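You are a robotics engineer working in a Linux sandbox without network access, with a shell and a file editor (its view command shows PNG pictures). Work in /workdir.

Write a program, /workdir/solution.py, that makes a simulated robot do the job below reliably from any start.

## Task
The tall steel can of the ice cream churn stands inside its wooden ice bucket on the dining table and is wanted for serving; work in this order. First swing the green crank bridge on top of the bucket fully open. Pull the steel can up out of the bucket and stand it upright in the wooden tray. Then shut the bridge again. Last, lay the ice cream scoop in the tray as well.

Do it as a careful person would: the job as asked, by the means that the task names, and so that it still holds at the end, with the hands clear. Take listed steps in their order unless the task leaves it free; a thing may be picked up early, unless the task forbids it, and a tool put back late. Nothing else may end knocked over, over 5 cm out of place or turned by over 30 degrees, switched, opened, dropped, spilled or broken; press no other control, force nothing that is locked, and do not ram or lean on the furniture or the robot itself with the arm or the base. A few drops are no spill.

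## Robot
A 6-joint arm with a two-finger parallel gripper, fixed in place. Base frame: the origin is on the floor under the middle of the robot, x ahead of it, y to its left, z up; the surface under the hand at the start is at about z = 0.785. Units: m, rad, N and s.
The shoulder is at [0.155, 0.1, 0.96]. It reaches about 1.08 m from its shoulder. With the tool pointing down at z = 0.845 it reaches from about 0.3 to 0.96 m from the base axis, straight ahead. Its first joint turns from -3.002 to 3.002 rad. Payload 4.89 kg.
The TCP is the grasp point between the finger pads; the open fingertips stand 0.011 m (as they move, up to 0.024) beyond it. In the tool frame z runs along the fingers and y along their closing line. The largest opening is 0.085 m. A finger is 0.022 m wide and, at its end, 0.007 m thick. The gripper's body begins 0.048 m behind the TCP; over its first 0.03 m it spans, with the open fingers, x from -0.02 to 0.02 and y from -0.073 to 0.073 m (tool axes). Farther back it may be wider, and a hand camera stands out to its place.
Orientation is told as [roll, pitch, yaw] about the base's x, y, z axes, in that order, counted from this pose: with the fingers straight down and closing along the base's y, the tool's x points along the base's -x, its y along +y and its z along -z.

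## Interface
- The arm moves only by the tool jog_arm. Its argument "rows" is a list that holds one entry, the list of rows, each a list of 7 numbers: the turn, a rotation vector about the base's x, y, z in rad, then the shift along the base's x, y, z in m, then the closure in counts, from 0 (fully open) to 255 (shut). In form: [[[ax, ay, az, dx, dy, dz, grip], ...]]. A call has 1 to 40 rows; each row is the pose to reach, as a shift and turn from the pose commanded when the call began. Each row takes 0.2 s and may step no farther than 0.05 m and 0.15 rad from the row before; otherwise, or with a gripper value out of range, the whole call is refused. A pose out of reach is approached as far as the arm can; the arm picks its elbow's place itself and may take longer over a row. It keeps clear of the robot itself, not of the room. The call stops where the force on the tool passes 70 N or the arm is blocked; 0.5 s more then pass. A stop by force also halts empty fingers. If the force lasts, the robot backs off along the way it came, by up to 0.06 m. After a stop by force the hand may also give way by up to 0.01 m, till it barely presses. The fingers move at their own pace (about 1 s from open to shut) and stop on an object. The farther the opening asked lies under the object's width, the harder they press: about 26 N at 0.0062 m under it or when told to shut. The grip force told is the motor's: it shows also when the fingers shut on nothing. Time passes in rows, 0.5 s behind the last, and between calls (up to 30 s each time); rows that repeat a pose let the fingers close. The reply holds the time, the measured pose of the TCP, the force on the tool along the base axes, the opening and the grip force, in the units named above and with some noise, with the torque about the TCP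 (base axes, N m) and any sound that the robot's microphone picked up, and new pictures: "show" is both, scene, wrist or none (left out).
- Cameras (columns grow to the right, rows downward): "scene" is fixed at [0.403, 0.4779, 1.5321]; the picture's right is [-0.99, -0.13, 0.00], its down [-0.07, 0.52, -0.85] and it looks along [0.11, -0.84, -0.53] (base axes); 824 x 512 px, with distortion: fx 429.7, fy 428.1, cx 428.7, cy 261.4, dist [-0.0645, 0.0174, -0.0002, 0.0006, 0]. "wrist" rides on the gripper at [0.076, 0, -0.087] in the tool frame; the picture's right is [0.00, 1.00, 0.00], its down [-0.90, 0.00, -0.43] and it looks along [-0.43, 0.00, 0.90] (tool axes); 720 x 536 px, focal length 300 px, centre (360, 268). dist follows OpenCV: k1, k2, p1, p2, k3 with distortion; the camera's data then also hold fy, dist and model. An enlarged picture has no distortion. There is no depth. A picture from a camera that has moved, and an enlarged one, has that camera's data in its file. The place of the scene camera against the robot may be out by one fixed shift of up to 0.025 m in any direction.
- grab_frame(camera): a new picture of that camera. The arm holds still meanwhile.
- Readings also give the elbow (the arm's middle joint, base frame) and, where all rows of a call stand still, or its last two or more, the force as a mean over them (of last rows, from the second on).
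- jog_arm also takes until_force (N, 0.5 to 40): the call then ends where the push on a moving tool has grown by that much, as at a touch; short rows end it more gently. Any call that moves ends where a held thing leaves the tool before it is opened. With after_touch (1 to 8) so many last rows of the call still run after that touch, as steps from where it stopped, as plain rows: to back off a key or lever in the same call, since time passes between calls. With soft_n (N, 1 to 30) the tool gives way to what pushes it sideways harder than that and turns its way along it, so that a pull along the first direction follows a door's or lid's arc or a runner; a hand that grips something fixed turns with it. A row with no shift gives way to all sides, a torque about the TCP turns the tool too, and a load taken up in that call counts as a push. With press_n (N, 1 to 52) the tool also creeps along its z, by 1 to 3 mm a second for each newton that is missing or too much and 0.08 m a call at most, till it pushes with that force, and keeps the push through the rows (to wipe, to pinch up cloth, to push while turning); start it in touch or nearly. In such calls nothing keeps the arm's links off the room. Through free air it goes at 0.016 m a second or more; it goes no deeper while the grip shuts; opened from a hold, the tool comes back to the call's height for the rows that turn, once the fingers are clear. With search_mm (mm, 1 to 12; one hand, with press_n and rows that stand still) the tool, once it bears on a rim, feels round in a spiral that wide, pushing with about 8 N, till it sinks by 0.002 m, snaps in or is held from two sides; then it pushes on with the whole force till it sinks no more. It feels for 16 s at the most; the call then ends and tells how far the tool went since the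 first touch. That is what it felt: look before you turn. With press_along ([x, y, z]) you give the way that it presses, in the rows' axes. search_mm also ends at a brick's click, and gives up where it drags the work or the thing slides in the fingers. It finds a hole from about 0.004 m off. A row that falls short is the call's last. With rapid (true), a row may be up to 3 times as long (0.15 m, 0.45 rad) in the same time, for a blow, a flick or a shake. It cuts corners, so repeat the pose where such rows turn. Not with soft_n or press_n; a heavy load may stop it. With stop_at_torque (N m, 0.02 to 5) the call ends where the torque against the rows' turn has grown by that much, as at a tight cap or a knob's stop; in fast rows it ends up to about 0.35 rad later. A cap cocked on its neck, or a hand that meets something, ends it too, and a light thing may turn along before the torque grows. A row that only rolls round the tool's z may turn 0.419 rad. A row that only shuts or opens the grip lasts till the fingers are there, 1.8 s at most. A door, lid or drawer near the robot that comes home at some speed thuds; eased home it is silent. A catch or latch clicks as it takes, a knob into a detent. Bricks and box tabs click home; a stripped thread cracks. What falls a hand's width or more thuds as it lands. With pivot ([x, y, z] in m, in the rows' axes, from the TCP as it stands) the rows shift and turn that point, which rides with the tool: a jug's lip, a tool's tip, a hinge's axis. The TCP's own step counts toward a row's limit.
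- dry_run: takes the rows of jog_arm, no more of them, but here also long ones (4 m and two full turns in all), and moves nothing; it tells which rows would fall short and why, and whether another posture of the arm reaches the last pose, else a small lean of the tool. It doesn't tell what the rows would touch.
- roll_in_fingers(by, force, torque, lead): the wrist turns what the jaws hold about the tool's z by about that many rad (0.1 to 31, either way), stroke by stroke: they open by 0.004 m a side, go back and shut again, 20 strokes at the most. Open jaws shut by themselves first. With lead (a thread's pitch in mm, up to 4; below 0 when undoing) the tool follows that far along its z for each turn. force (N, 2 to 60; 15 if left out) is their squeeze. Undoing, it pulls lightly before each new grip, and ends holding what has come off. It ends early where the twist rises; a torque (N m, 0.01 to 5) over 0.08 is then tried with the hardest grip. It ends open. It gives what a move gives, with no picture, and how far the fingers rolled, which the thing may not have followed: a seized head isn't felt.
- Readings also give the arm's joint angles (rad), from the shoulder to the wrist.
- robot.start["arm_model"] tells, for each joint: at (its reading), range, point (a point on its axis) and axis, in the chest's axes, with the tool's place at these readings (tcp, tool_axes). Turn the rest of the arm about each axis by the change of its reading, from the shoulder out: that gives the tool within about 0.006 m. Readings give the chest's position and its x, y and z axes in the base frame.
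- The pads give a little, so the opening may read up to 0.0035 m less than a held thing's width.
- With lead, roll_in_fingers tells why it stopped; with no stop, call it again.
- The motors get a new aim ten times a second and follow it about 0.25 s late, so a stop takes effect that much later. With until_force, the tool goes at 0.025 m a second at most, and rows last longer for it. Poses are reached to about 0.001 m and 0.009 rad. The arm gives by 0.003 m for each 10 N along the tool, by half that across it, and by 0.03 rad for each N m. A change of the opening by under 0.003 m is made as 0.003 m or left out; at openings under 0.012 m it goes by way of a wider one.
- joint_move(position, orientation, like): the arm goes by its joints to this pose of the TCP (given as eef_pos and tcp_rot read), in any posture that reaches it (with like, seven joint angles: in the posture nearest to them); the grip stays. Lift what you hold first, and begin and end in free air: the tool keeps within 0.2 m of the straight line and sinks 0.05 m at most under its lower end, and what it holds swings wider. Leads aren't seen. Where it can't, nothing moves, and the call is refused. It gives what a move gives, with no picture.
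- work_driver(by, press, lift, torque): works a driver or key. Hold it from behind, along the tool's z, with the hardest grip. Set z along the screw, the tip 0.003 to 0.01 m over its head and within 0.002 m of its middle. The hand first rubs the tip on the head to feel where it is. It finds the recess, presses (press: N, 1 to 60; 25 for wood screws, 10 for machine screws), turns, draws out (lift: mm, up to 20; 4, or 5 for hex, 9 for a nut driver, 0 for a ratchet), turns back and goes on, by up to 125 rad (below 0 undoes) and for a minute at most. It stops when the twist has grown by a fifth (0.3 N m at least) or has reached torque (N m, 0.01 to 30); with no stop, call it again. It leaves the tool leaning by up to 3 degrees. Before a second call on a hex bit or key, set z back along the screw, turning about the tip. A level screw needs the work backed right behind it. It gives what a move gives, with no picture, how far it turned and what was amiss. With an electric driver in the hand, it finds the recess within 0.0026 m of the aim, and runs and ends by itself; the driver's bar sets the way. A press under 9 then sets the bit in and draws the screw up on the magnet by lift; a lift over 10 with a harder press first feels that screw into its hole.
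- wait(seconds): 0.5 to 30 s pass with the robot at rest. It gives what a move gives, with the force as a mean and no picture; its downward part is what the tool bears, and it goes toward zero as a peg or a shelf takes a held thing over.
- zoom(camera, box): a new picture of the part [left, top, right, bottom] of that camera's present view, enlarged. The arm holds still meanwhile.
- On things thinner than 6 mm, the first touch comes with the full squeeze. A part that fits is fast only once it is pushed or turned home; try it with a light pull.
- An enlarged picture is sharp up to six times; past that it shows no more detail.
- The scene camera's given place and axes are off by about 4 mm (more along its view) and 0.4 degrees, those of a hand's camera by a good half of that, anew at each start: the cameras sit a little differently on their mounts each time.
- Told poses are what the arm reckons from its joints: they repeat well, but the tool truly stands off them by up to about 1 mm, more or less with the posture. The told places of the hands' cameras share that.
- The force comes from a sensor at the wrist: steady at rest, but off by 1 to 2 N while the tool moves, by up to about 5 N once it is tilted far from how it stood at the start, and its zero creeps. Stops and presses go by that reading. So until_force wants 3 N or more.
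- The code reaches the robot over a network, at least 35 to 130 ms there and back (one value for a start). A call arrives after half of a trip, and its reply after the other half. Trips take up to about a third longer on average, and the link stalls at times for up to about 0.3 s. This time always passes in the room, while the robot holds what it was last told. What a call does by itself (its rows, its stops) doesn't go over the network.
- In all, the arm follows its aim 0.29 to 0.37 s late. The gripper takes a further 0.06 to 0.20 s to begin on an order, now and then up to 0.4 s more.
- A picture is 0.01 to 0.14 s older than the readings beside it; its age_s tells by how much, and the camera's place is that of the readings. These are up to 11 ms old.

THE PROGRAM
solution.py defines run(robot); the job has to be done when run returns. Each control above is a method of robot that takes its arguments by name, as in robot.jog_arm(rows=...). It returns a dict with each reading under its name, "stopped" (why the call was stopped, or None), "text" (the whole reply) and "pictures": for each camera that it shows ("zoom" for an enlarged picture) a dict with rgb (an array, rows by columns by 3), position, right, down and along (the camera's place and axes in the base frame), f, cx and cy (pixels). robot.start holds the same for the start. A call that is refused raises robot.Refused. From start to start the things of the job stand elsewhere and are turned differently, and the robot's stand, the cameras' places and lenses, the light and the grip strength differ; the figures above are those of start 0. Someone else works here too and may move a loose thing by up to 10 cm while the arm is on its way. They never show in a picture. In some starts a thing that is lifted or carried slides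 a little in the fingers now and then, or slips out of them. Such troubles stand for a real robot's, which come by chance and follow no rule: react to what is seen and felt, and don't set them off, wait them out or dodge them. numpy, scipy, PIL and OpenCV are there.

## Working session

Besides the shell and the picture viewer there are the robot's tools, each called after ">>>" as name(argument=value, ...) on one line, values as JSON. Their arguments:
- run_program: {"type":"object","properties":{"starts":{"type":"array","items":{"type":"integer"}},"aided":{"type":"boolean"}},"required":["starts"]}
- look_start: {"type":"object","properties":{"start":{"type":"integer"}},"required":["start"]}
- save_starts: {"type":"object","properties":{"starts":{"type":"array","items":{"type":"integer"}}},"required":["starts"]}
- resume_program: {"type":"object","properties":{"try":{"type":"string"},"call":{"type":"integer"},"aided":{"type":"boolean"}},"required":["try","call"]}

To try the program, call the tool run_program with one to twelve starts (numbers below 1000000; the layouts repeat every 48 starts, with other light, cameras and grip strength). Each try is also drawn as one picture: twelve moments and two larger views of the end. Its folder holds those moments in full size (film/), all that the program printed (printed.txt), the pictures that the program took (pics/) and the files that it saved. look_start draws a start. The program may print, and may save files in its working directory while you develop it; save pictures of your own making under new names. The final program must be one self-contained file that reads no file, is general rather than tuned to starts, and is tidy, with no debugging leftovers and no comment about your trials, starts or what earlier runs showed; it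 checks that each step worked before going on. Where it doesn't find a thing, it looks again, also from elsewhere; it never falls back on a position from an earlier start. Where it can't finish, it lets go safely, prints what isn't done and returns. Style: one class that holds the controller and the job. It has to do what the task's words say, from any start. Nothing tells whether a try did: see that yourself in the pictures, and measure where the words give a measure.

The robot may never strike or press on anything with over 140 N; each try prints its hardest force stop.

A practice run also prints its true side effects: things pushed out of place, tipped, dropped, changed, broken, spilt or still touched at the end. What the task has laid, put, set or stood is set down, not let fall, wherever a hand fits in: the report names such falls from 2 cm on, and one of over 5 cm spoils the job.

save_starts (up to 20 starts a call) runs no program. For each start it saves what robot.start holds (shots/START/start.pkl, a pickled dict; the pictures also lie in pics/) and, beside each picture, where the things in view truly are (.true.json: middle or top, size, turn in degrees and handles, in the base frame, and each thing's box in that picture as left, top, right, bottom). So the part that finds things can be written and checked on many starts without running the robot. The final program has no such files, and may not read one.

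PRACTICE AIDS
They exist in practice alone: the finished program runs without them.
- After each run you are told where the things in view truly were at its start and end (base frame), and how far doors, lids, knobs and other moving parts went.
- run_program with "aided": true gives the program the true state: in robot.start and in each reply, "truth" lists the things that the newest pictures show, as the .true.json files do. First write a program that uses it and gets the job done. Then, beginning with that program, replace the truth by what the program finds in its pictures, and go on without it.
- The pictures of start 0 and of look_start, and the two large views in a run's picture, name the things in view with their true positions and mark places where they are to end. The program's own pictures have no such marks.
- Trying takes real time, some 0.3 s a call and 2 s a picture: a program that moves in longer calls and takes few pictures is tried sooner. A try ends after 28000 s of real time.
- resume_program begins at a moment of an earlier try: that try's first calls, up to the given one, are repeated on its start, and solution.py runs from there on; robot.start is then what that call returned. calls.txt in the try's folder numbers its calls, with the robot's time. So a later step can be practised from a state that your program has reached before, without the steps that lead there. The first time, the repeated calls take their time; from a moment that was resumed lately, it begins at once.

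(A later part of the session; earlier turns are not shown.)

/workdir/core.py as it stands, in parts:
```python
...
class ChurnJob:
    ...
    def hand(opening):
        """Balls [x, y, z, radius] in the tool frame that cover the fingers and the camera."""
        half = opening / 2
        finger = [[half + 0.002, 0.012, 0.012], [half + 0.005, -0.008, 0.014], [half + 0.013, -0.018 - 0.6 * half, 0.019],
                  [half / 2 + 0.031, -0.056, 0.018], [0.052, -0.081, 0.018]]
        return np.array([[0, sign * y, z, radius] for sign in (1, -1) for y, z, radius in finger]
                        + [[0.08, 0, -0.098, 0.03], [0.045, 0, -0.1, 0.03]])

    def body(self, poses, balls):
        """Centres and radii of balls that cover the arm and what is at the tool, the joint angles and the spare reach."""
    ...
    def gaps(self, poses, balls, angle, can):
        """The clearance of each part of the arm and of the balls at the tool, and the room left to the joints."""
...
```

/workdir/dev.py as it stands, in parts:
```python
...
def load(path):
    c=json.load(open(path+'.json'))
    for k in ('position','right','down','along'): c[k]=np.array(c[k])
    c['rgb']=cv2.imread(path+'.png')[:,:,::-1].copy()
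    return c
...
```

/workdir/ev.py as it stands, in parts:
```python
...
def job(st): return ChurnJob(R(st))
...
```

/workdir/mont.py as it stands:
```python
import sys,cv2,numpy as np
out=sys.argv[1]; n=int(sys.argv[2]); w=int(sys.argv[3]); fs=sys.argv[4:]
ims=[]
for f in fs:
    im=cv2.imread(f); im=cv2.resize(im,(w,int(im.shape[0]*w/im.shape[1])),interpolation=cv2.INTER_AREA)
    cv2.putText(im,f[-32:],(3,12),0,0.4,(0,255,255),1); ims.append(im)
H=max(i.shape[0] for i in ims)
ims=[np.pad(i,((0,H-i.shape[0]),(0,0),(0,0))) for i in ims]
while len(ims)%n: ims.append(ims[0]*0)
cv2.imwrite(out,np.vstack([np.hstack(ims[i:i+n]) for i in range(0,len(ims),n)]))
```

```bash
cd /workdir && sed -n 420,900p core.py; cat tail_log.py
```

```text
            return
        left, right = pictures
        base = right["position"] - left["position"]
        across = base / np.linalg.norm(base)
        down = np.cross(left["along"], across)
        matrix = left["lens"] @ np.array([across, down, np.cross(across, down)])

        def level(picture, layer):
            return cv2.warpPerspective(picture[layer], matrix @ np.linalg.inv(picture["matrix"]), picture[layer].shape[1::-1])

        matcher = cv2.StereoSGBM_create(0, 112, 5, P1=300, P2=2400, uniquenessRatio=10, disp12MaxDiff=1,
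                                        speckleWindowSize=150, speckleRange=2)
        shifts = matcher.compute(*(np.pad(level(picture, "rgb"), ((0, 0), (112, 0), (0, 0))) for picture in (left, right)))
        shifts = shifts[:, 112:] / 16
        rows, columns = np.indices(shifts.shape)
        partners = np.round(columns - shifts.clip(0)).astype(int).clip(0)
        sound = (shifts > 5) & (partners > 8) & np.isfinite(level(left, "blank") + level(right, "blank")[rows, partners])
        depths = left["f"] * np.linalg.norm(base) / shifts.clip(1)
        points = left["position"] + np.dstack([columns, rows, np.ones_like(rows)]) @ np.linalg.inv(matrix).T * depths[..., None]
        on_table = sound & (np.abs(points[..., 2] - TABLE - 0.01) < 0.035)
        left["scoop"][cv2.GaussianBlur(on_table.astype(np.float32), (0, 0), 8) < 0.45] = np.nan
        sound &= (points[..., 2] > TRAY_TOP + 0.02) & (np.linalg.norm((points - self.shoulder)[..., :2], axis=-1) > 0.1)
        cells = np.unique(np.floor(points[sound] / CELL) @ [1e6, 1e3, 1], return_inverse=True)[1]
        means = np.stack([np.bincount(cells, column) for column in points[sound].T], -1) / np.bincount(cells)[:, None]
        self.cloud = np.r_[self.cloud, means[np.bincount(cells, (depths[sound] / left["f"]) ** 2) > 0.3 * CELL ** 2]]
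        apart = np.inf if self.churn is None else np.linalg.norm(self.to_place(self.churn, self.cloud), axis=1)
        self.obstacles = cKDTree(self.cloud[np.broadcast_to(apart > 0.18, len(self.cloud))])

    # ------------------------------------------------------------------ finding the things

    def find_anywhere(self, pictures, thing):
        return self.find(pictures, thing, np.r_[self.shoulder[:2], 0], 1.1, np.pi if thing == "scoop" else np.pi / 2)

    def survey(self):
        """Find the churn, the tray and the scoop, looking round as far as it takes."""
        first = self.develop(self.robot.start["pictures"]["wrist"])
        bar = self.find_anywhere([first], "bar")
        ahead = self.bearing(self.pose if bar is None else bar)
        self.calibrate([first] + self.look_over(ahead, pitch=0.5))
        views = self.look_over(ahead)[:1]
        for turn in (0.5, -0.4, 0.25, 0.9, -0.8):
            views.append(self.look_over(ahead + turn)[0])
            bar = self.find_anywhere(views, "bar")
            if self.churn is None and (bar is None or not self.locate_churn(bar)):
                continue
            self.tray = self.find_anywhere(views, "tray")
            self.scoop = self.find_anywhere(views, "scoop")
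            if self.tray is not None and self.scoop is not None:
                return
        if self.tray is None:
            raise RuntimeError(f"the {'churn' if self.churn is None else 'tray'} was not found")

    def locate_churn(self, near):
        """Look straight down on the shut bridge; its free end is the one where the crank hides the green."""
        for distance, pitch in ((0.36, 0.1), (0.42, 0.0), (0.32, 0.2)):
            pictures = self.look_at(np.r_[near[:2], HINGE_Z], distance, pitch)
            bar = self.find(pictures, "bar", near, 0.15, np.pi / 2)
            if bar is None:
                continue
            places = bar[:3] + [[0, 0, 0], [0, 0, np.pi]]
            crank = self.to_base(places[:, None], self.grid(np.r_[0.035:0.085:8j], 0, HINGE_Z + 0.052))
            green = np.mean([self.sample(picture, "bar", crank) for picture in pictures], axis=(0, 2))
            if np.ptp(green) > 0.3:
                self.churn = places[green.argmin()]
                self.measure_depth(pictures)
                return True
        return False

    def locate_bridge(self):
        """Look at the bridge aslant for the churn's place and the bridge's angle."""
        for turns, distance in (((0.6, 0.9), 0.4), ((0.3, 1.2), 0.45), ((0, 1.5), 0.5)):
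            middle = self.to_base(self.churn, self.swung(np.array([HINGE_OFFSET, 0, 0]), self.angle))
            pictures = self.look_at(middle, distance, 0.5 + 0.3 * np.sin(self.angle),
                                    self.churn[2] + np.outer(turns, (1, -1)).ravel())
            bar = self.find(pictures, "bar", self.churn, 0.1, 0.3, np.r_[self.angle, 0:OPEN:20j])
            if bar is not None:
                self.angle = 0.0 if bar[3] < 0.07 else OPEN if bar[3] > OPEN - 0.07 else bar[3]
                settled = self.find(pictures, "bar", np.r_[bar[:2], self.churn[2]], 0.03, 0.3, [self.angle])
                self.churn = (bar if settled is None else settled)[:3]
                return
        raise RuntimeError("the bridge was not found")

    def locate_can(self, near):
        for distance, pitch in ((0.28, 0.1), (0.36, 0.4), (0.46, 0.1)):
            pictures = self.look_at(np.r_[near[:2], TABLE + FLOOR + CAN_HEIGHT], distance, pitch)
            self.can = self.find(pictures, "can", near, 0.4 * distance, extras=CAN_RISES)
            if self.can is not None:
                return
        raise RuntimeError("the can was not found standing upright")

    def locate_scoop(self, near):
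        """Look for the scoop where it should be, and then all over the table."""
        for turn, pitch in ((None, 0.1), (None, 0.45), (0, 0.1), (0.6, -0.2)):
            if turn is not None:
                views = [self.look_over(self.bearing(self.churn) + turn + side)[0] for side in (-0.3, 0.1)]
                near = self.find_anywhere(views, "scoop")
            if near is not None:
                pictures = self.look_at(np.r_[near[:2], TABLE], 0.42, pitch)
                self.measure_depth(pictures)
                self.scoop = self.find(pictures, "scoop", near, 0.16, np.pi)
                if self.scoop is not None:
                    return
        raise RuntimeError("the scoop was not found")

    def locate_tray(self):
        for distance, pitch in ((0.45, 0.1), (0.55, -0.2), (0.55, 0.4)):
            pictures = self.look_at(np.r_[self.tray[:2], TABLE], distance, pitch)
            found = self.find(pictures, "tray", self.tray, 0.2, np.pi / 2)
            if found is not None:
                self.tray = found
                return
        raise RuntimeError("the tray was not found")

    # ------------------------------------------------------------------ the bridge

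    def bar_pose(self, angle, upper):
        """The grip on the bar's free end, for the lower or the upper part of its swing."""
        slant, over = (np.radians(115), 0.0) if upper else (np.radians(50), 0.003)
        point = self.to_base(self.churn, self.swung(np.array([BAR_LENGTH, 0, over]), angle))
        return np.r_[point, self.churn[2], 0, slant - angle]

    def clear_of_bar(self, pose):
        """The pose from which the fingers slide onto the bar."""
        back = np.array([0.06, 0, 0.04]) if self.angle > np.pi / 4 else np.array([0.065, 0, 0.045])
        return pose + np.r_[self.to_base(np.array([0, 0, self.churn[2]]), back), 0, 0, 0]

    def swing_bridge(self, opening):
        """Take the bar's end and lead it round the hinge to its stop; tell whether it stayed in the fingers."""
        upper = self.angle > REGRIP - 0.05 if opening else self.angle > REGRIP + 0.05
        if not self.travel(self.clear_of_bar(self.bar_pose(self.angle, upper)), BAR_OPENING):
            return False
        seen = self.find([self.picture()], "bar", self.churn, 0.03, extras=[self.angle])
        if not self.agrees(seen, self.churn, 0.015):
            return False
        self.churn = seen[:3]
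        self.move(self.clear_of_bar(self.bar_pose(self.angle, upper)))
        led = self.feel(self.bar_pose(self.angle, upper))
        strokes = [(False, REGRIP), (True, OPEN + 0.015)] if opening else [(True, REGRIP), (False, 0.04)]
        for part, goal in strokes[int(upper == opening):]:
            if led and part != upper:
                self.set_fingers(BAR_OPENING)
                led = self.move(self.bar_pose(self.angle, part))
            led = led and self.lead_bar(goal, part)
        if led and not opening:
            led = not self.feel(self.bar_pose(-0.05, False), force=9)
            self.angle = 0.0
        self.angle = min(self.angle, OPEN)
        self.set_fingers(BAR_OPENING)
        self.move(self.clear_of_bar(self.pose), step=0.015)
        return led

    def lead_bar(self, goal, upper):
        self.set_fingers(0.0)
        if not self.holds(BAR_WIDTH - 0.007, BAR_WIDTH + 0.005):
            return False
        angles = np.linspace(self.angle, goal, int(abs(goal - self.angle) / 0.05) + 2)[1:]
        arrived = self.move([self.bar_pose(angle, upper) for angle in angles])
        along = self.to_place(self.churn, self.pose)[0] + HINGE_OFFSET
        self.angle = goal if arrived else np.arctan2(self.pose[2] - HINGE_Z, along)
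        return arrived and self.holds(BAR_WIDTH - 0.007, BAR_WIDTH + 0.005)

    def open_bridge(self):
        for _ in range(TRIES):
            led = self.swing_bridge(opening=True)
            self.locate_bridge()
            if led and self.angle == OPEN:
                return
        raise RuntimeError("the bridge did not open fully")

    def shut_bridge(self):
        led = False
        for _ in range(TRIES):
            self.locate_bridge()
            if led and self.angle == 0:
                return
            led = self.swing_bridge(opening=False)
        raise RuntimeError("the bridge did not shut")

    # ------------------------------------------------------------------ the can

    def can_poses(self, places, ground, side, pitch):
        """Pinches of the can's wall, on the left or right of each place's heading."""
        offset = [0.008 * np.sin(pitch), side * CAN_RADIUS, ground + CAN_HEIGHT - 0.005 * np.sin(pitch)]
        return np.c_[self.to_base(places, np.array(offset)), places[:, 2], np.tile([0, pitch], (len(places), 1))]

    def can_spots(self):
        """Spots for the can in the tray, each with a cost for standing near a wall or in the scoop's way."""
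        room = TRAY_HALF - CAN_RADIUS - 0.016
        spots = self.to_base(self.tray, self.grid(np.linspace(-1, 1, 7) * room[0], np.linspace(-1, 1, 4) * room[1], 0))
        costs = 0.05 * np.exp(-(self.inside_tray(spots) - CAN_RADIUS - 0.016) / 0.01)
        if self.scoop is not None:
            costs += self.plan_scoop(spots)[0]
        return spots, costs

    def plan_can_place(self, spots, costs, side, pitch, yaw):
        """The cheapest pose that stands the can in the tray, held this way."""
        places = np.c_[np.repeat(spots[:, :2], len(YAWS), axis=0), np.tile(YAWS, len(spots))]
        poses = self.can_poses(places, TABLE + FLOOR, side, pitch)
        total = np.repeat(costs, len(YAWS)) + 0.005 * (1 - np.cos(places[:, 2] - yaw))
        total += sum(self.risk(poses + rise * UP, self.hand(CAN_OPENING), self.angle, None) for rise in (0, 0.08))
        return total.min(), poses[total.argmin()], places[total.argmin()]

    def plan_can(self, spots, costs):
        """The way to pinch the can that serves best both for taking it and for standing it in the tray."""
        plans = []
        for side, pitch in itertools.product((1, -1), np.radians([0, 15, 30, 40])):
            poses = self.can_poses(self.grid(*self.can[:2], YAWS), self.ground(self.can), side, pitch)
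            total = sum(self.risk(poses + rise * UP, self.hand(CAN_OPENING), self.angle, None) for rise in (0, 0.23))
            yaw = YAWS[total.argmin()]
            cost = total.min() + self.plan_can_place(spots, costs, side, pitch, yaw)[0] + 0.2 * pitch ** 2
            plans.append((cost, side, pitch, yaw))
        return min(plans)[1:]

    def take_can(self, side, pitch, yaw):
        """Pinch the can's wall and draw it up clear of the bucket; tell whether it is in the fingers."""
        def pinch():
            return self.can_poses(np.array([[*self.can[:2], yaw]]), self.ground(self.can), side, pitch)[0]

        def look():
            return self.find([self.picture()], "can", self.can, 0.03, extras=CAN_RISES)

        seen = look() if self.travel(pinch() + 0.08 * UP, CAN_OPENING) else None
        if not self.agrees(seen, self.can, 0.012):
            return False
        self.can = seen
        inward = np.r_[self.to_base(np.array([0, 0, yaw]), np.array([0, -0.002 * side, 0])), 0, 0, 0]
        self.move(pinch() + 0.06 * UP)
        if self.feel(pinch()) and self.agrees(look(), self.can, 0.008):
            self.set_fingers(0.0, inward)
        if not self.holds(0.003, 0.013):
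            self.set_fingers(CAN_OPENING)
            self.move(self.pose + 0.08 * UP, step=0.015)
            return False
        heights = self.ground(self.can) + np.r_[0.02:0.146:4j]
        self.take_up(self.grid(*self.can[:2], heights, CAN_RADIUS + 0.005))
        centring = np.r_[self.churn[:2] - self.can[:2], 0, 0, 0, 0]
        centring *= np.linalg.norm(centring) < BUCKET_RADIUS
        self.can = None
        self.move(self.pose + [0.015 * UP, 0.06 * UP + centring, 0.23 * UP + centring], step=0.015)
        return True

    def serve_can(self):
        near = self.churn
        for _ in range(TRIES):
            self.locate_can(near)
            if self.inside_tray(self.can) > CAN_RADIUS - 0.006:
                return
            spots, costs = self.can_spots()
            side, pitch, yaw = self.plan_can(spots, costs)
            near = self.can
            if self.take_can(side, pitch, yaw):
                self.carry(lambda: self.plan_can_place(*self.can_spots(), side, pitch, yaw)[1], (0.003, 0.013))
                outward = np.r_[self.to_base(np.array([0, 0, self.pose[3]]), np.array([0, 0.002 * side, 0])), 0, 0, 0]
                near = self.can = self.release(CAN_OPENING, outward)
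        raise RuntimeError("the can could not be stood in the tray")

    # ------------------------------------------------------------------ the scoop

    def scoop_poses(self, places, ground, grips):
        """Grips [turn, roll, pitch, along] across the scoop's handle, with the fingers just over the ground."""
        turn, roll, pitch, along = grips.T
        points = self.to_base(places, np.c_[along, 0 * along, 0 * along + ground + HANDLE_RADIUS])
        poses = np.c_[points, places[..., 2] + turn, roll, pitch]
        room = HANDLE_RADIUS - 0.002 - 0.011 * np.abs(np.sin(pitch)) - (SCOOP_OPENING / 2 + 0.005) * np.abs(np.sin(roll))
        poses[:, :3] -= (0.023 - room / np.cos(pitch))[:, None] * self.axes(poses)[..., 2]
        return poses

    def scoop_in_tray(self, places):
        """How far a scoop at each of these places lies inside the tray's walls."""
        ends = self.to_base(places[..., None, :], np.array([[SCOOP_HALF - BOWL_RADIUS, 0, 0], [0.008 - SCOOP_HALF, 0, 0]]))
        return (self.inside_tray(ends) - [BOWL_RADIUS, 0.01]).min(-1)

    def plan_scoop_place(self, cans, grip):
        """For each spot of the can, the cost and the pose of the best way to lay the scoop beside it."""
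        spots = self.grid(np.linspace(-0.12, 0.12, 11), np.linspace(-0.08, 0.08, 9), YAWS)
        places = np.c_[self.to_base(self.tray, spots)[:, :2], spots[:, 2] + self.tray[2]]
        places = places[self.scoop_in_tray(places) > 0.012]
        grips = grip + self.grid(0, [0, -0.2, 0.2], 0, 0)
        grips = grips[np.abs(grips[:, 1]) < 0.25]
        places, grips = np.repeat(places, len(grips), axis=0), np.tile(grips, (len(places), 1))
        poses = self.scoop_poses(places, TABLE + FLOOR, grips)
        balls = self.hand(SCOOP_OPENING)
        costs = self.risk(poses, balls, 0.0, None) + self.risk(poses + 0.08 * UP, balls, 0.0, None)
        costs += poses[:, 4] ** 2 + 0.2 * np.exp(-self.scoop_in_tray(places) / 0.01)
        fit = np.argsort(costs)[:400]
        poses, costs = poses[fit], costs[fit]
        points, radii = self.body(poses, balls)[:2]
        points = np.concatenate([points, self.to_base(places[fit, None], self.grid(np.r_[-0.08:0.07:5j], 0, 0))], axis=1)
        gaps = self.from_can(points, cans[:, None, None]) - np.r_[radii, np.full(5, BOWL_RADIUS)]
        total = costs + self.dread(gaps)
        return total.min(1), poses[total.argmin(1)]

    def plan_scoop(self, cans, failed=()):
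        """For each spot of the can, the cost of moving the scoop and the grip that does it best, shunning failed ones."""
        chosen, costs = [], []
        for turn, pitch in itertools.product((0, np.pi), np.radians([0, -15, 15, -30, 30, 40])):
            grips = self.grid(turn, np.radians([0, -7, 7, -14, 14]), pitch, SCOOP_GRIP + np.r_[-0.024:0.012:4j])
            poses = self.scoop_poses(self.scoop, self.ground(self.scoop), grips)
            taking = self.risk(poses, self.hand(SCOOP_OPENING), 0.0, None)
            taking += (grips - [turn, 0, 0, SCOOP_GRIP]) ** 2 @ [0, 3, 0.2, 200]
            taking += sum(np.exp(-(grips - grip) ** 2 @ [1, 20, 10, 2000]) for grip in failed)
            if not costs or taking.min() < np.min(costs, axis=0).max():
                chosen.append(grips[taking.argmin()])
                costs.append(taking.min() + self.plan_scoop_place(cans, chosen[-1])[0])
        return np.min(costs, axis=0), np.array(chosen)[np.argmin(costs, axis=0)]

    def hover(self, pose, rise):
        """A pose over this one, drawn toward the robot as far as the arm's reach asks."""
        toward = np.r_[self.shoulder[:2] - pose[:2], 0, 0, 0, 0]
        poses = pose + rise * UP + np.outer(np.linspace(0, 0.05, 11), toward)
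        return poses[np.argmax(self.posture(poses)[1] > 0.006)]

    def take_scoop(self, grip):
        """Grip the scoop by its handle and lift it; tell whether it is in the fingers."""
        def pose():
            return self.scoop_poses(self.scoop, self.ground(self.scoop), grip[None])[0]

        def look():
            return self.find([self.picture()], "scoop", self.scoop, 0.03, 0.3)

        seen = look() if self.travel(self.hover(pose(), 0.12), SCOOP_OPENING) else None
        if not self.agrees(seen, self.scoop, 0.015):
            return False
        self.scoop = seen
        self.move(pose() + 0.05 * UP)
        self.feel(pose())
        if self.pose[2] < pose()[2] + 0.004 and self.agrees(look(), self.scoop, 0.01):
            self.set_fingers(0.0)
        if not self.holds(0.015, 0.032):
            self.set_fingers(SCOOP_OPENING)
            self.move(self.hover(self.pose, 0.1), step=0.015)
            return False
        body = self.to_base(self.scoop, self.grid(np.linspace(-0.07, 0.07, 5), 0, self.ground(self.scoop) + HANDLE_RADIUS))
        self.take_up(np.c_[body, np.full(5, BOWL_RADIUS)])
        self.move(self.hover(self.pose, 0.1), step=0.015)
        return True

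    def serve_scoop(self):
        near, failed = self.scoop, []
        for _ in range(TRIES):
            self.locate_scoop(near)
            if self.scoop_in_tray(self.scoop) > -0.004:
                return
            if not self.agrees(near, self.scoop, 0.015):
                failed = []
            grip, near = self.plan_scoop(self.can[None], failed)[1][0], self.scoop
            failed.append(grip)
            if self.take_scoop(grip):
                self.carry(lambda: self.plan_scoop_place(self.can[None], grip)[1][0], (0.015, 0.032))
                near = self.release(SCOOP_OPENING)
        raise RuntimeError("the scoop could not be laid in the tray")

    # ------------------------------------------------------------------ carrying

    def take_up(self, balls):
        """Count these balls, given in the base frame, as the hand's load from now on."""
        self.load = np.c_[(balls[:, :3] - self.pose[:3]) @ self.axes(self.pose), balls[:, 3]]
        self.taken_at = self.pose

    def carry(self, plan, widths):
        """Bring the load to the pose that the plan gives and lower it until the tray bears it."""
        for _ in range(TRIES):
            if not self.holds(*widths):
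                return
            pose = plan()
            if not self.travel(self.hover(pose, 0.08), 0.0, step=0.02):
                continue
            if not self.agrees(self.find([self.picture()], "tray", self.tray, 0.12, 0.5), self.tray, 0.012):
                self.locate_tray()
                continue
            self.move(pose + 0.05 * UP, step=0.015)
            self.feel(pose - 0.012 * UP, force=4)
            if self.pose[2] < pose[2] + 0.022:
                return
            self.move(self.hover(pose, 0.08), step=0.015)
        raise RuntimeError("there is no room to set the load down in the tray")

    def release(self, opening, shift=0):
        """Open the fingers and rise from the load; tell where it was left."""
        left = self.pose[:3] + self.axes(self.pose) @ self.load[:, :3].mean(0)
        self.load = self.load[:0]
        self.set_fingers(opening, shift)
        self.move([self.pose + 0.04 * UP, self.hover(self.pose, 0.09)], step=0.012)
        return left

    def let_go(self):
        """Put back what the fingers hold, open them and rise."""
        if len(self.load):
            self.travel(self.hover(self.taken_at, 0.06), 0.0, step=0.02)
            self.feel(np.r_[self.pose[:2], self.taken_at[2] - 0.02, self.pose[3:]], force=4)
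            self.release(self.reading["gripper_width"] + 0.016)

    def run(self):
        steps = [("open the bridge", self.open_bridge), ("stand the can in the tray", self.serve_can),
                 ("shut the bridge", self.shut_bridge), ("lay the scoop in the tray", self.serve_scoop)]
        try:
            self.survey()
            while steps:
                steps[0][1]()
                steps.pop(0)
            print("The job is done.")
        except (RuntimeError, self.robot.Refused) as trouble:
            print(f"Stopped because {trouble}. Not done: {', '.join(name for name, _ in steps)}.")
            self.let_go()


def run(robot):
    ChurnJob(robot).run()


import pickle, sys
np.set_printoptions(precision=3, suppress=True, linewidth=200)
NAMES = dict(bar='churn bridge', can='churn can', tray='wooden tray', scoop='ice cream scoop')


def callers(n=3, skip=2):
    f, out = sys._getframe(skip), []
    while f and len(out) < n:
        if f.f_code.co_name not in ('look_from', 'look', 'find_anywhere', '<listcomp>', 'travel', 'move', 'picture'): out.append(f.f_code.co_name)
        f = f.f_back
    return out


class Logged(ChurnJob):
    def __init__(s, robot):
        super().__init__(robot); s.T = {}; s.log = []; s.seen = {}; s.keep(robot.start); s.lines = []
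    def say(s, *a, loud=False):
        line = '%5.0f ' % s.reading['time_s'] + ' '.join(map(str, a)); s.lines.append(line)
        open('trace.txt', 'w').write('\n'.join(s.lines) + '\n')
        if loud: print(line)
    def keep(s, r):
        for t in r.get('truth', []):
            if t['name'] != 'wooden tray' or 'top' in t: s.T[t['name']] = t
    def tr(s, n):
        t = s.T.get(NAMES[n])
        if t is None: return None
        if n == 'bar':
            h = np.arctan2(t['axis'][0], -t['axis'][1])
            return np.r_[t['pivot'][0] + 0.14 * np.cos(h), t['pivot'][1] + 0.14 * np.sin(h), h, np.radians(t['now'])]
        return np.r_[t.get('centre', t.get('top'))[:2], np.radians(t['yaw']), 0]
    def picture(s):
        p = super().picture(); s.keep(s.reading); who = callers()
        s.log.append(dict(who=who, pos=s.reading['pictures']['wrist']['position'], pose=s.pose, opening=s.opening, width=s.reading['gripper_width'], load=s.load, T=dict(s.T), time=s.reading['time_s'],
                          churn=s.churn, angle=s.angle, can=s.can, tray=s.tray, scoop=s.scoop, mount=s.mount_error,
                          reading={k: v for k, v in s.reading.items() if k not in ('pictures', 'truth')}))
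        pickle.dump(s.log, open('log.pkl', 'wb'))
        for n in NAMES:
            v = s.tr(n)
            if v is not None:
                if n in s.seen and np.hypot(*(v - s.seen[n])[:2]) > 0.004:
                    s.say('moved', n, (v - s.seen[n])[:3], who[:2], 'tilt', s.T[NAMES[n]].get('tilt'), loud=not len(s.load) and not s.just_released)
                s.seen[n] = v
        s.just_released = False
        return p
    just_released = False
    def release(s, *a):
        s.say('release width', s.reading['gripper_width'], 'z', s.pose[2], s.reading['contact_force']); s.just_released = True
        return super().release(*a)
    def find(s, pictures, thing, *a, **k):
        got = super().find(pictures, thing, *a, **k); vis, q, best = s.quality
        true = s.tr(thing) if thing in NAMES else None
        who = callers(2); text = ''; bad = got is None
        if true is not None:
            period = np.pi if thing == 'tray' or who[0] in ('survey', 'locate_churn') and thing == 'bar' else 2 * np.pi
            d = s.to_place(true, best) * 1000; a = np.degrees((best[2] - true[2] + period / 2) % period - period / 2) * (thing != 'can')
            text = 'err %.1f %.1f %.1f extra %.3f' % (*d, a, best[3] - true[3]); bad |= np.hypot(*d) > (12 if who[0] == 'survey' else 6) or abs(a) > 4
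        s.say('find', thing, who, 'NONE' if got is None else best, text, 'vis %.2f q %.2f' % (vis, q), loud=bad)
        return got
    def measure_depth(s, pictures):
        super().measure_depth(pictures); np.save('cloud.npy', s.obstacles.data)
    def route(s, goal, opening):
        r = super().route(goal, opening)
        if r is None: s.say('no route', callers(2), goal, loud=True)
        return r
    def holds(s, a, b):
        ok = super().holds(a, b); s.say('holds', ok, callers(1), s.reading['gripper_width'], s.reading['grasp_force'], s.reading['contact_force'], loud=not ok)
        return ok
    def move(s, poses, *a, **k):
        ok = super().move(poses, *a, **k)
        if not ok:
            who = callers(); err = s.pose[:3] - np.atleast_2d(poses)[-1][:3]
            usual = who[0] == 'feel' and k['until_force'] in (4, 9) and abs(err[2] - 0.012) < 0.006
            s.say('stop', who, 'err', err, s.reading['contact_force'], s.reading['gripper_width'], (s.reading['stopped'] or s.reading['text'])[:110], loud=not usual)
        return ok


def run(robot):
    j = Logged(robot); j.run(); print('time', j.reading['time_s'], 'mount', j.mount_error * 1000)
```

```bash
cd /workdir && ls runs/014_start36 runs/014_start36/pics | head -60; cat runs/014_start36/trace.txt | cut -c1-260 | head -40; cat runs/014_start36/calls.txt | cut -c1-300 | sed -n 30,60p; cat logs.py ev.py
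```

```text
runs/014_start36:
calls.txt
cloud.npy
film
film.png
log.pkl
pics
printed.txt
solution.py
trace.txt

runs/014_start36/pics:
000_scene.json
000_scene.png
000_wrist.json
000_wrist.png
003_wrist.json
003_wrist.png
005_wrist.json
005_wrist.png
008_wrist.json
008_wrist.png
010_wrist.json
010_wrist.png
013_wrist.json
013_wrist.png
015_wrist.json
015_wrist.png
018_wrist.json
018_wrist.png
020_wrist.json
020_wrist.png
023_wrist.json
023_wrist.png
042_wrist.json
042_wrist.png
045_wrist.json
045_wrist.png
047_wrist.json
047_wrist.png
    0 find bar ['survey', 'run'] [ 0.431 -0.298  1.572  0.   ] err 1.6 -1.4 0.1 extra 0.000 vis 1.00 q 0.83
    9 find fingertips ['calibrate', 'survey'] [-0.001  0.003  0.    -0.007]  vis 3.00 q 0.85
   24 find bar ['survey', 'run'] [ 0.429 -0.294 -1.569  0.   ] err 5.9 1.0 0.1 extra 0.000 vis 2.00 q 0.82
   32 find bar ['locate_churn', 'survey'] [ 0.43  -0.297 -1.565  0.   ] err 2.6 0.1 0.3 extra 0.000 vis 2.00 q 0.76
   32 find tray ['survey', 'run'] [ 0.787 -0.494  0.016  0.   ] err 3.0 -6.0 0.9 extra 0.000 vis 1.79 q 0.91
   32 find scoop ['survey', 'run'] [ 0.586 -0.021  1.572  0.   ] err -3.9 2.3 1.1 extra 0.000 vis 1.87 q 0.89
   40 find bar ['swing_bridge', 'open_bridge'] [ 0.434 -0.3    1.577  0.   ] err -0.2 -3.7 0.3 extra 0.000 vis 0.80 q 0.47
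   48 holds True ['lead_bar'] 0.0399 30.7 [-3.5, 4.0, -0.8]
   55 holds True ['lead_bar'] 0.0399 30.5 [-7.1, 1.6, 1.9]
   63 holds True ['lead_bar'] 0.0399 30.9 [-7.1, 0.5, -1.8]
   67 holds True ['lead_bar'] 0.0399 30.8 [3.3, 1.5, 2.0]
   82 stop ['look_at', 'locate_bridge', 'open_bridge'] err [0.056 0.098 0.012] [0.0, -0.4, 1.3] 0.0851 time_s: 82.1
eef_pos: [0.2974, -0.1882, 1.2978]
tcp_rot: [-0.002, 0.724, -2.061]
contact_force: [0.0, -0.4, 1.
   83 find bar ['locate_bridge', 'open_bridge'] NONE err 2.7 -3.5 -0.8 extra 0.002 vis 0.00 q 0.00
   85 stop ['look_at', 'locate_bridge', 'open_bridge'] err [-0.246  0.034 -0.065] [-0.1, -0.2, 1.2] 0.0851 time_s: 84.6
eef_pos: [0.2975, -0.1882, 1.2978]
tcp_rot: [-0.002, 0.724, -2.061]
contact_force: [-0.1, -0.2, 1
   86 find bar ['locate_bridge', 'open_bridge'] NONE err 2.7 -3.5 -0.8 extra 0.002 vis 0.00 q 0.00
   87 stop ['look_at', 'locate_bridge', 'open_bridge'] err [ 0.166  0.238 -0.104] [0.0, -0.2, 1.2] 0.0851 time_s: 87.0
eef_pos: [0.2975, -0.1882, 1.2978]
tcp_rot: [-0.002, 0.723, -2.061]
contact_force: [0.0, -0.2, 1.
   88 find bar ['locate_bridge', 'open_bridge'] NONE err 2.7 -3.5 -0.8 extra 0.002 vis 0.00 q 0.00
30 77.8 s jog_arm
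31 82.1 s jog_arm
32 83.0 s jog_arm
33 84.6 s jog_arm
34 85.5 s jog_arm
35 87.0 s jog_arm
36 87.9 s jog_arm
import pickle,glob,json,numpy as np,dev,os
np.set_printoptions(precision=3,suppress=True,linewidth=200)
def entries(run,want=None):
    L=pickle.load(open(f'{run}/log.pkl','rb'))
    fs=sorted(glob.glob(f'{run}/pics/*_wrist.json'))[1:]
    for l,f in zip(L,fs):
        l['file']=f[:-5]
        if want and not want(l): continue
        l['pic']=dev.load(f[:-5]); assert np.abs(l['pic']['position']-l['pos']).max()<1e-3,(f,l['pos'])
        yield l
def tr(l,n):
    t=l['T'].get(n)
    if t is None: return None
    if n=='churn bridge':
        h=np.arctan2(t['axis'][0],-t['axis'][1]); return np.r_[t['pivot'][0]+0.14*np.cos(h),t['pivot'][1]+0.14*np.sin(h),h]
    return np.r_[t.get('centre',t.get('top'))[:2],np.radians(t['yaw'])]
"""offline checks of the vision on logged pictures"""
import sys,time,pickle,warnings
from logs import *
import core,importlib
from core import *
class R:
    def __init__(s,st): s.start=pickle.load(open(f'shots/{st%48}/start.pkl','rb'))
def job(st): return ChurnJob(R(st))
def at(j,l):
    j.pose=l['pose']; j.reading=l.get('reading') or dict(gripper_width=l['width'],eef_pos=l['pose'][:3],tcp_rot=Rotation.from_euler('ZXY',l['pose'][3:]).as_euler('xyz')); j.load=l['load']; j.churn=tr(l,'churn bridge'); j.tray=tr(l,'wooden tray')
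    j.angle=np.radians(l['T']['churn bridge']['now'])
    return j.develop(l['pic'])
def wrap(a,p=2*np.pi): return (a+p/2)%p-p/2
def err(got,true,p=2*np.pi):
    d=ChurnJob.to_place(true,got)*1000
    return '%5.1f %5.1f %5.1f'%(*d,np.degrees(wrap(got[2]-true[2],p)))
def draw(j,p,thing,place,col=(255,255,0),im=None,k=1):
    if im is None: im=cv2.resize(p['rgb'][...,::-1],None,fx=k,fy=k,interpolation=cv2.INTER_CUBIC); im=(255*(im/255.)**0.7).astype(np.uint8)
    e=j.shapes[thing]['edges']; d=j.shapes[thing]['depth']
    for dz in {-d/2,d/2}:
        P=j.placed(thing,np.r_[place,0][None,:4],e[:,:3]+[0,0,dz])[0]
        for q in dev.proj(p,P): cv2.circle(im,tuple(int(x) for x in (q*k-0.5)*16),16,col,-1,cv2.LINE_AA,4)
    return im
def crop(im,c,h):
    im=np.pad(im,((h,h),(h,h),(0,0))); x,y=np.clip(c,0,np.array(im.shape[1::-1])-2*h).astype(int); return im[y:y+2*h,x:x+2*h]
```

```bash
cd /workdir && python -c "
import pickle,numpy as np
np.set_printoptions(precision=3,suppress=True,linewidth=200)
for st in (36,5):
  L=pickle.load(open(f'runs/014_start{st}/log.pkl','rb'))
  for l in L:
    if 'locate_bridge' in l['who']:
        print(l['who'],l['pose'],l['reading']['joint angles']); print(l['reading']['text'][-500:]); 
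"
cat > solution.py <<'E'
import numpy as np
def run(robot):
    print(robot.start['text'])
    for d in ([0,0,0.02],[0.02,0,0],[0,0.02,0],[-0.02,0,0],[0,-0.02,0],[0,0,-0.02]):
        print(d, robot.dry_run(rows=[[[0,0,0,*d,0]]])['text'])
    for d in ([0,0,0.1],[0.1,0,0],[0,0.1,0],[-0.1,0,0],[0,-0.1,0],[0,0,-0.1]):
        print(d, robot.dry_run(rows=[[[*d,0,0,0,0]]])['text'])
E
```

```text
['look_at', 'locate_bridge', 'open_bridge'] [ 0.297 -0.188  1.298 -2.06  -0.001  0.724] [-1.485, -0.222, 0.0, 1.36, 0.499, 1.204, 0.452]
time_s: 83.0
eef_pos: [0.2975, -0.1882, 1.2977]
tcp_rot: [-0.002, 0.724, -2.061]
contact_force: [0.1, -0.3, 1.1]
mean force: [-0.05, -0.25, 1.22]
ft_torque: [-0.08, 0.04, 0.02]
gripper_width: 0.0851
grasp_force: 0.0
joint angles: [-1.485, -0.222, 0.0, 1.36, 0.499, 1.204, 0.452]
elbow: [0.059, 0.0941, 1.3751]
joints allow a turn about the tool's z of: [2.443, -3.491]
chest position: [-0.0001, 0.0002, 0.9598]
chest axes: [[1.0, 0.0, 0.0], [0.0, 1.0, 0.0], [0.0, 0.0, 1.0]]
['look_at', 'locate_bridge', 'open_bridge'] [ 0.297 -0.188  1.298 -2.06  -0.001  0.724] [-1.485, -0.222, 0.0, 1.36, 0.499, 1.204, 0.452]
time_s: 85.5
eef_pos: [0.2975, -0.1882, 1.2978]
tcp_rot: [-0.002, 0.724, -2.061]
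contact_force: [0.1, -0.2, 1.2]
mean force: [-0.02, -0.27, 1.22]
ft_torque: [-0.09, 0.04, 0.01]
gripper_width: 0.0851
grasp_force: 0.0
joint angles: [-1.485, -0.222, 0.0, 1.36, 0.499, 1.204, 0.452]
elbow: [0.059, 0.0941, 1.3751]
joints allow a turn about the tool's z of: [2.443, -3.491]
chest position: [-0.0001, 0.0002, 0.9598]
chest axes: [[1.0, 0.0, 0.0], [0.0, 1.0, 0.0], [0.0, 0.0, 1.0]]
['look_at', 'locate_bridge', 'open_bridge'] [ 0.297 -0.188  1.298 -2.06  -0.001  0.723] [-1.485, -0.222, 0.0, 1.36, 0.499, 1.204, 0.452]
time_s: 87.9
eef_pos: [0.2975, -0.1882, 1.2978]
tcp_rot: [-0.002, 0.724, -2.061]
contact_force: [-0.1, -0.3, 1.3]
mean force: [-0.03, -0.27, 1.19]
ft_torque: [-0.09, 0.02, 0.0]
gripper_width: 0.0851
grasp_force: 0.1
joint angles: [-1.485, -0.222, 0.0, 1.36, 0.499, 1.204, 0.452]
elbow: [0.059, 0.0941, 1.3751]
joints allow a turn about the tool's z of: [2.443, -3.491]
chest position: [-0.0001, 0.0002, 0.9598]
chest axes: [[1.0, 0.0, 0.0], [0.0, 1.0, 0.0], [0.0, 0.0, 1.0]]
['look_at', 'locate_bridge', 'open_bridge'] [ 0.305 -0.131  1.323 -1.946  0.005  0.771] [-1.41, -0.255, 0.0, 1.321, 0.372, 1.204, 0.398]
time_s: 86.8
eef_pos: [0.3048, -0.1305, 1.3235]
tcp_rot: [0.007, 0.771, -1.941]
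contact_force: [0.0, -1.4, -0.2]
mean force: [-0.21, -1.4, -0.38]
ft_torque: [0.15, -0.05, 0.09]
gripper_width: 0.0851
grasp_force: 0.0
joint angles: [-1.41, -0.255, 0.0, 1.321, 0.372, 1.204, 0.398]
elbow: [0.05, 0.1069, 1.371]
joints allow a turn about the tool's z of: [2.618, -3.316]
chest position: [0.0001, 0.0001, 0.9601]
chest axes: [[1.0, 0.0, 0.0], [0.0, 1.0, 0.0], [0.0, 0.0, 1.0]]
['look_at', 'locate_bridge', 'open_bridge'] [ 0.305 -0.131  1.323 -1.946  0.005  0.771] [-1.41, -0.255, 0.0, 1.321, 0.372, 1.204, 0.398]
time_s: 89.8
eef_pos: [0.3048, -0.1305, 1.3235]
tcp_rot: [0.007, 0.771, -1.941]
contact_force: [-0.2, -1.5, -0.6]
mean force: [-0.23, -1.42, -0.37]
ft_torque: [0.19, -0.07, 0.08]
gripper_width: 0.0851
grasp_force: 0.1
joint angles: [-1.41, -0.255, 0.0, 1.321, 0.372, 1.204, 0.398]
elbow: [0.05, 0.1069, 1.371]
joints allow a turn about the tool's z of: [2.618, -3.316]
chest position: [0.0001, 0.0001, 0.9601]
chest axes: [[1.0, 0.0, 0.0], [0.0, 1.0, 0.0], [0.0, 0.0, 1.0]]
['look_at', 'locate_bridge', 'open_bridge'] [ 0.305 -0.131  1.323 -1.946  0.005  0.771] [-1.41, -0.255, 0.0, 1.321, 0.372, 1.204, 0.398]
time_s: 92.4
eef_pos: [0.3048, -0.1305, 1.3235]
tcp_rot: [0.007, 0.771, -1.941]
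contact_force: [-0.3, -1.3, -0.4]
mean force: [-0.14, -1.39, -0.35]
ft_torque: [0.16, -0.08, 0.06]
gripper_width: 0.0851
grasp_force: 0.0
joint angles: [-1.41, -0.255, 0.0, 1.321, 0.372, 1.204, 0.398]
elbow: [0.05, 0.1069, 1.371]
joints allow a turn about the tool's z of: [2.618, -3.316]
chest position: [0.0001, 0.0001, 0.9601]
chest axes: [[1.0, 0.0, 0.0], [0.0, 1.0, 0.0], [0.0, 0.0, 1.0]]
```

>>> resume_program(try="014_start36", call=31, aided=true)

```text
start 36: the program ran to its end; ended at 83 s after 12 calls; force stops 0; side effects: none; picture: runs/015_start36/film.png
truly, at the start (base frame, m): churn bridge middle [0.43, -0.299, 0.998], turned to -0.0 degrees (shut 0.0, open 105.0); churn can middle [0.43, -0.3, 0.876], turned 180.0 degrees; wooden tray top [0.79, -0.5, 0.794], turned 180.0 degrees; ice cream scoop middle [0.588, -0.017, 0.798], turned 89.0 degrees
truly, at the end (base frame, m): churn bridge middle [0.434, -0.485, 1.128], turned to 104.9 degrees (shut 0.0, open 105.0); churn can middle [0.43, -0.303, 0.876], turned -179.0 degrees; wooden tray top [0.79, -0.5, 0.794], turned 180.0 degrees; ice cream scoop middle [0.588, -0.017, 0.798], turned 89.0 degrees
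truly, parts that move: churn bridge turns from 0 (shut) to 105 (open) degrees: -0 at the start, -0 to 104.9 on the way, 104.9 at the end; churn crank turns from 0 (shut) to 360 (open) degrees: 0 at the start, 0 to 0 on the way, -0 at the end; churn dasher turns from 0 (shut) to 360 (open) degrees: 0 at the start, 0 to 0 on the way, -0 at the end
time_s: 82.1
eef_pos: [0.2973, -0.1883, 1.298]
tcp_rot: [-0.002, 0.724, -2.061]
contact_force: [0.0, -0.4, 1.3]
ft_torque: [-0.07, 0.05, 0.02]
gripper_width: 0.0851
grasp_force: 0.0
joint angles: [-1.487, -0.223, 0.0, 1.361, 0.499, 1.204, 0.452]
elbow: [0.0591, 0.0941, 1.3751]
out of reach, approached as far as the arm can: row 18 (row 18: the arm would meet the robot's body; short by 0.008 m and 0.105 rad)
joints allow a turn about the tool's z of: [2.443, -3.491]
chest position: [-0.0001, 0.0002, 0.9598]
chest axes: [[1.0, 0.0, 0.0], [0.0, 1.0, 0.0], [0.0, 0.0, 1.0]]
[0, 0, 0.02] would fall short: row 1 (row 1: the arm would meet the robot's body; short by 0.02 m and 0.0 rad; no clear posture reaches the last pose from here; it does with the tool turned by [0.087, 0.175, 0.175] rad about the base axes)
[0.02, 0, 0] every row is in reach
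[0, 0.02, 0] every row is in reach
[-0.02, 0, 0] would fall short: row 1 (row 1: the arm would meet the robot's body; short by 0.02 m and 0.0 rad; no clear posture reaches the last pose from here; it does with the tool turned by [0.087, 0.175, 0.175] rad about the base axes)
[0, -0.02, 0] every row is in reach
[0, 0, -0.02] every row is in reach
[0, 0, 0.1] every row is in reach
[0.1, 0, 0] every row is in reach
[0, 0.1, 0] every row is in reach
[-0.1, 0, 0] would fall short: row 1 (row 1: the arm would meet the robot's body; short by 0.0 m and 0.087 rad; another posture of the arm reaches the last pose)
[0, -0.1, 0] would fall short: row 1 (row 1: the arm would meet the robot's body; short by 0.0 m and 0.105 rad; no clear posture reaches the last pose from here; it does with the tool turned by [0.07, 0.175, 0.175] rad about the base axes)
[0, 0, -0.1] would fall short: row 1 (row 1: the arm would meet the robot's body; short by 0.0 m and 0.105 rad; no clear posture reaches the last pose from here; it does with the tool turned by [0.105, 0.157, 0.175] rad about the base axes)
```

```bash
cd /workdir && cat > t15.py <<'E'
from ev import *
j=job(36)
print(j.shoulder, j.robot.start['arm_model'])
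for p in ([0.297,-0.188,1.298,-2.06,-0.001,0.724],[0.305,-0.131,1.323,-1.946,0.005,0.771]):
    p=np.array([p])
    pts,rad,jo,sp=j.body(p,j.hand(0.085))
    print(jo,sp); print(np.c_[pts[0],rad][[0,7,8,10,11,21,22,25,26,29,30,34,35,45,46]])
    print(j.gaps(p,j.hand(0.085),0,None)[0,-11:])
    d=np.linalg.norm(pts[0][:,None]-pts[0][None],axis=-1)-rad[:,None]-rad[None]
    print([(i,k,round(d[i,k],3)) for i in range(0,26) for k in range(30,47) if d[i,k]<0.03])
E
python t15.py
```

```text
[0.06 0.   0.96] {'at': [-0.08674, -0.12601, 0.0, 0.83811, 0.71209, 1.57115, -0.08779], 'range': [[-2.96706, 2.96706], [-1.65806, 1.95477], [0.0, 0.0], [0.03491, 2.86234], [-1.15192, 4.76475], [-2.96706, 2.96706], [-3.05433, 3.05433]], 'point': [[0.06, 0.0, 0.0], [0.0719, 0.1375, 0.0], [0.0719, 0.1375, 0.0], [0.0074, 0.0116, 0.4216], [0.2626, -0.0106, 0.7184], [0.2735, 0.1159, 0.7184], [0.3732, 0.1073, 0.6184]], 'axis': [[0.0, 0.0, 1.0], [0.0866, 0.9962, 0.0], [0.0, 0.0, 0.0], [0.0866, 0.9962, 0.0], [-0.0866, -0.9962, 0.0], [-0.9962, 0.0866, 0.0001], [-0.0001, -0.0003, -1.0]], 'slides': [False, False, False, False, False, False, False], 'tcp': [0.3732, 0.1072, 0.4763], 'tool_axes': [[-1.0, -0.0011, 0.0001], [-0.0011, 1.0, -0.0003], [-0.0001, -0.0003, -1.0]]}
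[[-1.488 -0.223  1.36   0.498  1.205  0.45 ]] [0.181]
[[ 0.197  0.012  0.96   0.051]
 [ 0.19   0.105  1.374  0.051]
 [ 0.072  0.095  1.374  0.056]
 [ 0.199  0.106  1.374  0.056]
 [ 0.059  0.094  1.374  0.04 ]
 [ 0.089 -0.26   1.539  0.04 ]
 [ 0.071 -0.262  1.539  0.041]
 [ 0.215 -0.25   1.539  0.041]
 [ 0.214 -0.238  1.548  0.041]
 [ 0.222 -0.33   1.479  0.041]
 [ 0.216 -0.341  1.494  0.042]
 [ 0.267 -0.245  1.371  0.042]
 [ 0.34  -0.202  1.289  0.012]
 [ 0.295 -0.192  1.424  0.03 ]
 [ 0.282 -0.217  1.403  0.03 ]]
[  inf 0.086 0.044 0.37  0.359 0.331 0.412 0.349 0.651 0.361 0.063]
[(24, 30, np.float64(0.027)), (25, 30, np.float64(0.019)), (25, 31, np.float64(0.019))]
[[-1.41  -0.254  1.32   0.372  1.204  0.4  ]] [0.171]
[[ 0.196  0.022  0.96   0.051]
 [ 0.179  0.128  1.371  0.051]
 [ 0.063  0.109  1.371  0.056]
 [ 0.188  0.129  1.371  0.056]
 [ 0.05   0.107  1.371  0.04 ]
 [ 0.105 -0.232  1.561  0.04 ]
 [ 0.087 -0.235  1.561  0.041]
 [ 0.23  -0.212  1.561  0.041]
 [ 0.228 -0.2    1.57   0.041]
 [ 0.242 -0.288  1.497  0.041]
 [ 0.237 -0.301  1.511  0.042]
 [ 0.28  -0.194  1.393  0.042]
 [ 0.35  -0.14   1.315  0.012]
 [ 0.3   -0.141  1.449  0.03 ]
 [ 0.291 -0.166  1.426  0.03 ]]
[  inf 0.085 0.046 0.389 0.351 0.321 0.381 0.349 0.664 0.341 0.038]
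[(24, 30, np.float64(0.027)), (25, 30, np.float64(0.019)), (25, 31, np.float64(0.019))]
```

View /workdir/runs/015_start36/film.png

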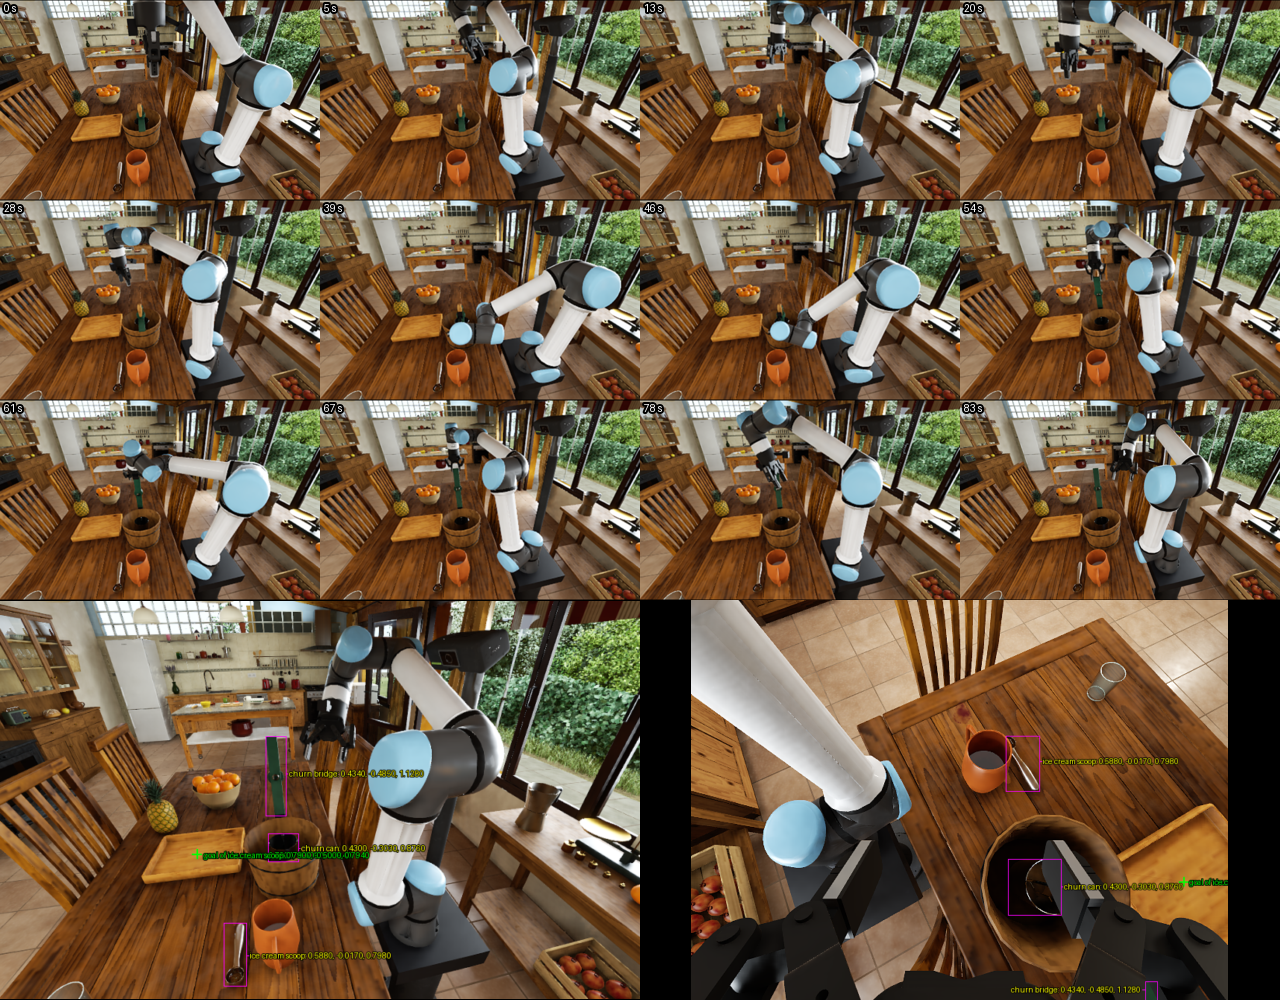

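```bash
cd /workdir && cat dev.py | head -40; python - <<'E'
import json,numpy as np
np.set_printoptions(precision=3,suppress=True)
for s in range(0,48,3):
    c=json.load(open(f'/workdir/shots/{s}/pics/000_scene.json')); print(s,np.array(c['position']),np.array(c['along']))
E
python mont.py m1.png 3 620 shots/{0,3,6,9,12,15,18,21,24}/pics/000_scene.png
```

```text
import json,pickle,numpy as np,cv2
def load(path):
    c=json.load(open(path+'.json'))
    for k in ('position','right','down','along'): c[k]=np.array(c[k])
    c['rgb']=cv2.imread(path+'.png')[:,:,::-1].copy()
    return c
def truth(s):
    T={}
    for c in ('scene','wrist'):
        for t in json.load(open(f'shots/{s%48}/pics/000_{c}.true.json'))['things']: T.setdefault(t['name'],t)
    return T
def frame(s):
    T=truth(s); b=T['churn bridge']
    h=np.array(b['handles'][0])-b['pivot']; a=np.round(np.arctan2(h[1],h[0])/(np.pi/4))*np.pi/4
    u=np.array([np.cos(a),np.sin(a),0]); v=np.array([u[1],-u[0],0])
    o=np.array(T['churn can']['centre'])*[1,1,0]
    return o,np.array([v,u,[0,0,1]])   # world = o + (v,u,z)@M
def proj(c,P):
    d=np.asarray(P)-c['position']; z=d@c['along']; x=d@c['right']/z; y=d@c['down']/z
    if 'dist' in c:
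        k1,k2,p1,p2,k3=c['dist']; r=x*x+y*y; g=1+k1*r+k2*r*r+k3*r**3
        x,y=x*g+2*p1*x*y+p2*(r+2*x*x),y*g+p1*(r+2*y*y)+2*p2*x*y
    return np.stack([c['f']*x+c['cx'],c.get('fy',c['f'])*y+c['cy']],-1)
def ray(c,px):
    x=(px[0]-c['cx'])/c['f']; y=(px[1]-c['cy'])/c.get('fy',c['f'])
    if 'dist' in c:
        x,y=cv2.undistortPoints(np.array([[[x,y]]],float),np.eye(3),np.array(c['dist'],float))[0,0]
    d=c['along']+x*c['right']+y*c['down']; return d/np.linalg.norm(d)
def tri(obs):
    A=np.zeros((3,3));b=np.zeros(3)
    for o,d in obs:
        M=np.eye(3)-np.outer(d,d);A+=M;b+=M@o
    p=np.linalg.solve(A,b)
    return p,[np.linalg.norm(np.cross(p-o,d)) for o,d in obs]
def cray(s,c,px):
    o,M=frame(s); return M@(c['position']-o),M@ray(c,px)
def rect(s,c,z,v0,v1,u0,u1,res,grid=0.05,gam=0.7):
    o,M=frame(s)
    vv,uu=np.meshgrid(np.arange(v0,v1,res),np.arange(u0,u1,res),indexing='ij')
    P=o+np.stack([vv,uu,vv*0+z],-1)@M
0 [0.403 0.478 1.532] [ 0.114 -0.841 -0.529]
3 [0.419 0.486 1.534] [ 0.711 -0.528 -0.464]
6 [0.418 0.634 1.534] [ 0.675 -0.593 -0.439]
9 [0.407 0.479 1.532] [ 0.274 -0.802 -0.53 ]
12 [ 0.212 -0.475  1.383] [-0.289  0.95  -0.117]
15 [0.404 0.478 1.533] [ 0.133 -0.849 -0.511]
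18 [0.409 0.626 1.541] [ 0.362 -0.915 -0.177]
21 [0.4   0.476 1.534] [ 0.014 -0.892 -0.451]
24 [0.398 0.476 1.536] [-0.084 -0.921 -0.38 ]
27 [0.406 0.477 1.536] [ 0.236 -0.887 -0.396]
30 [0.414 0.63  1.536] [ 0.522 -0.77  -0.368]
33 [0.395 0.479 1.532] [-0.187 -0.815 -0.549]
36 [0.395 0.478 1.533] [-0.177 -0.853 -0.492]
39 [0.401 0.476 1.536] [ 0.035 -0.916 -0.399]
42 [ 0.065 -0.483  1.532] [ 0.557  0.639 -0.53 ]
45 [0.415 0.484 1.532] [ 0.584 -0.618 -0.526]
```

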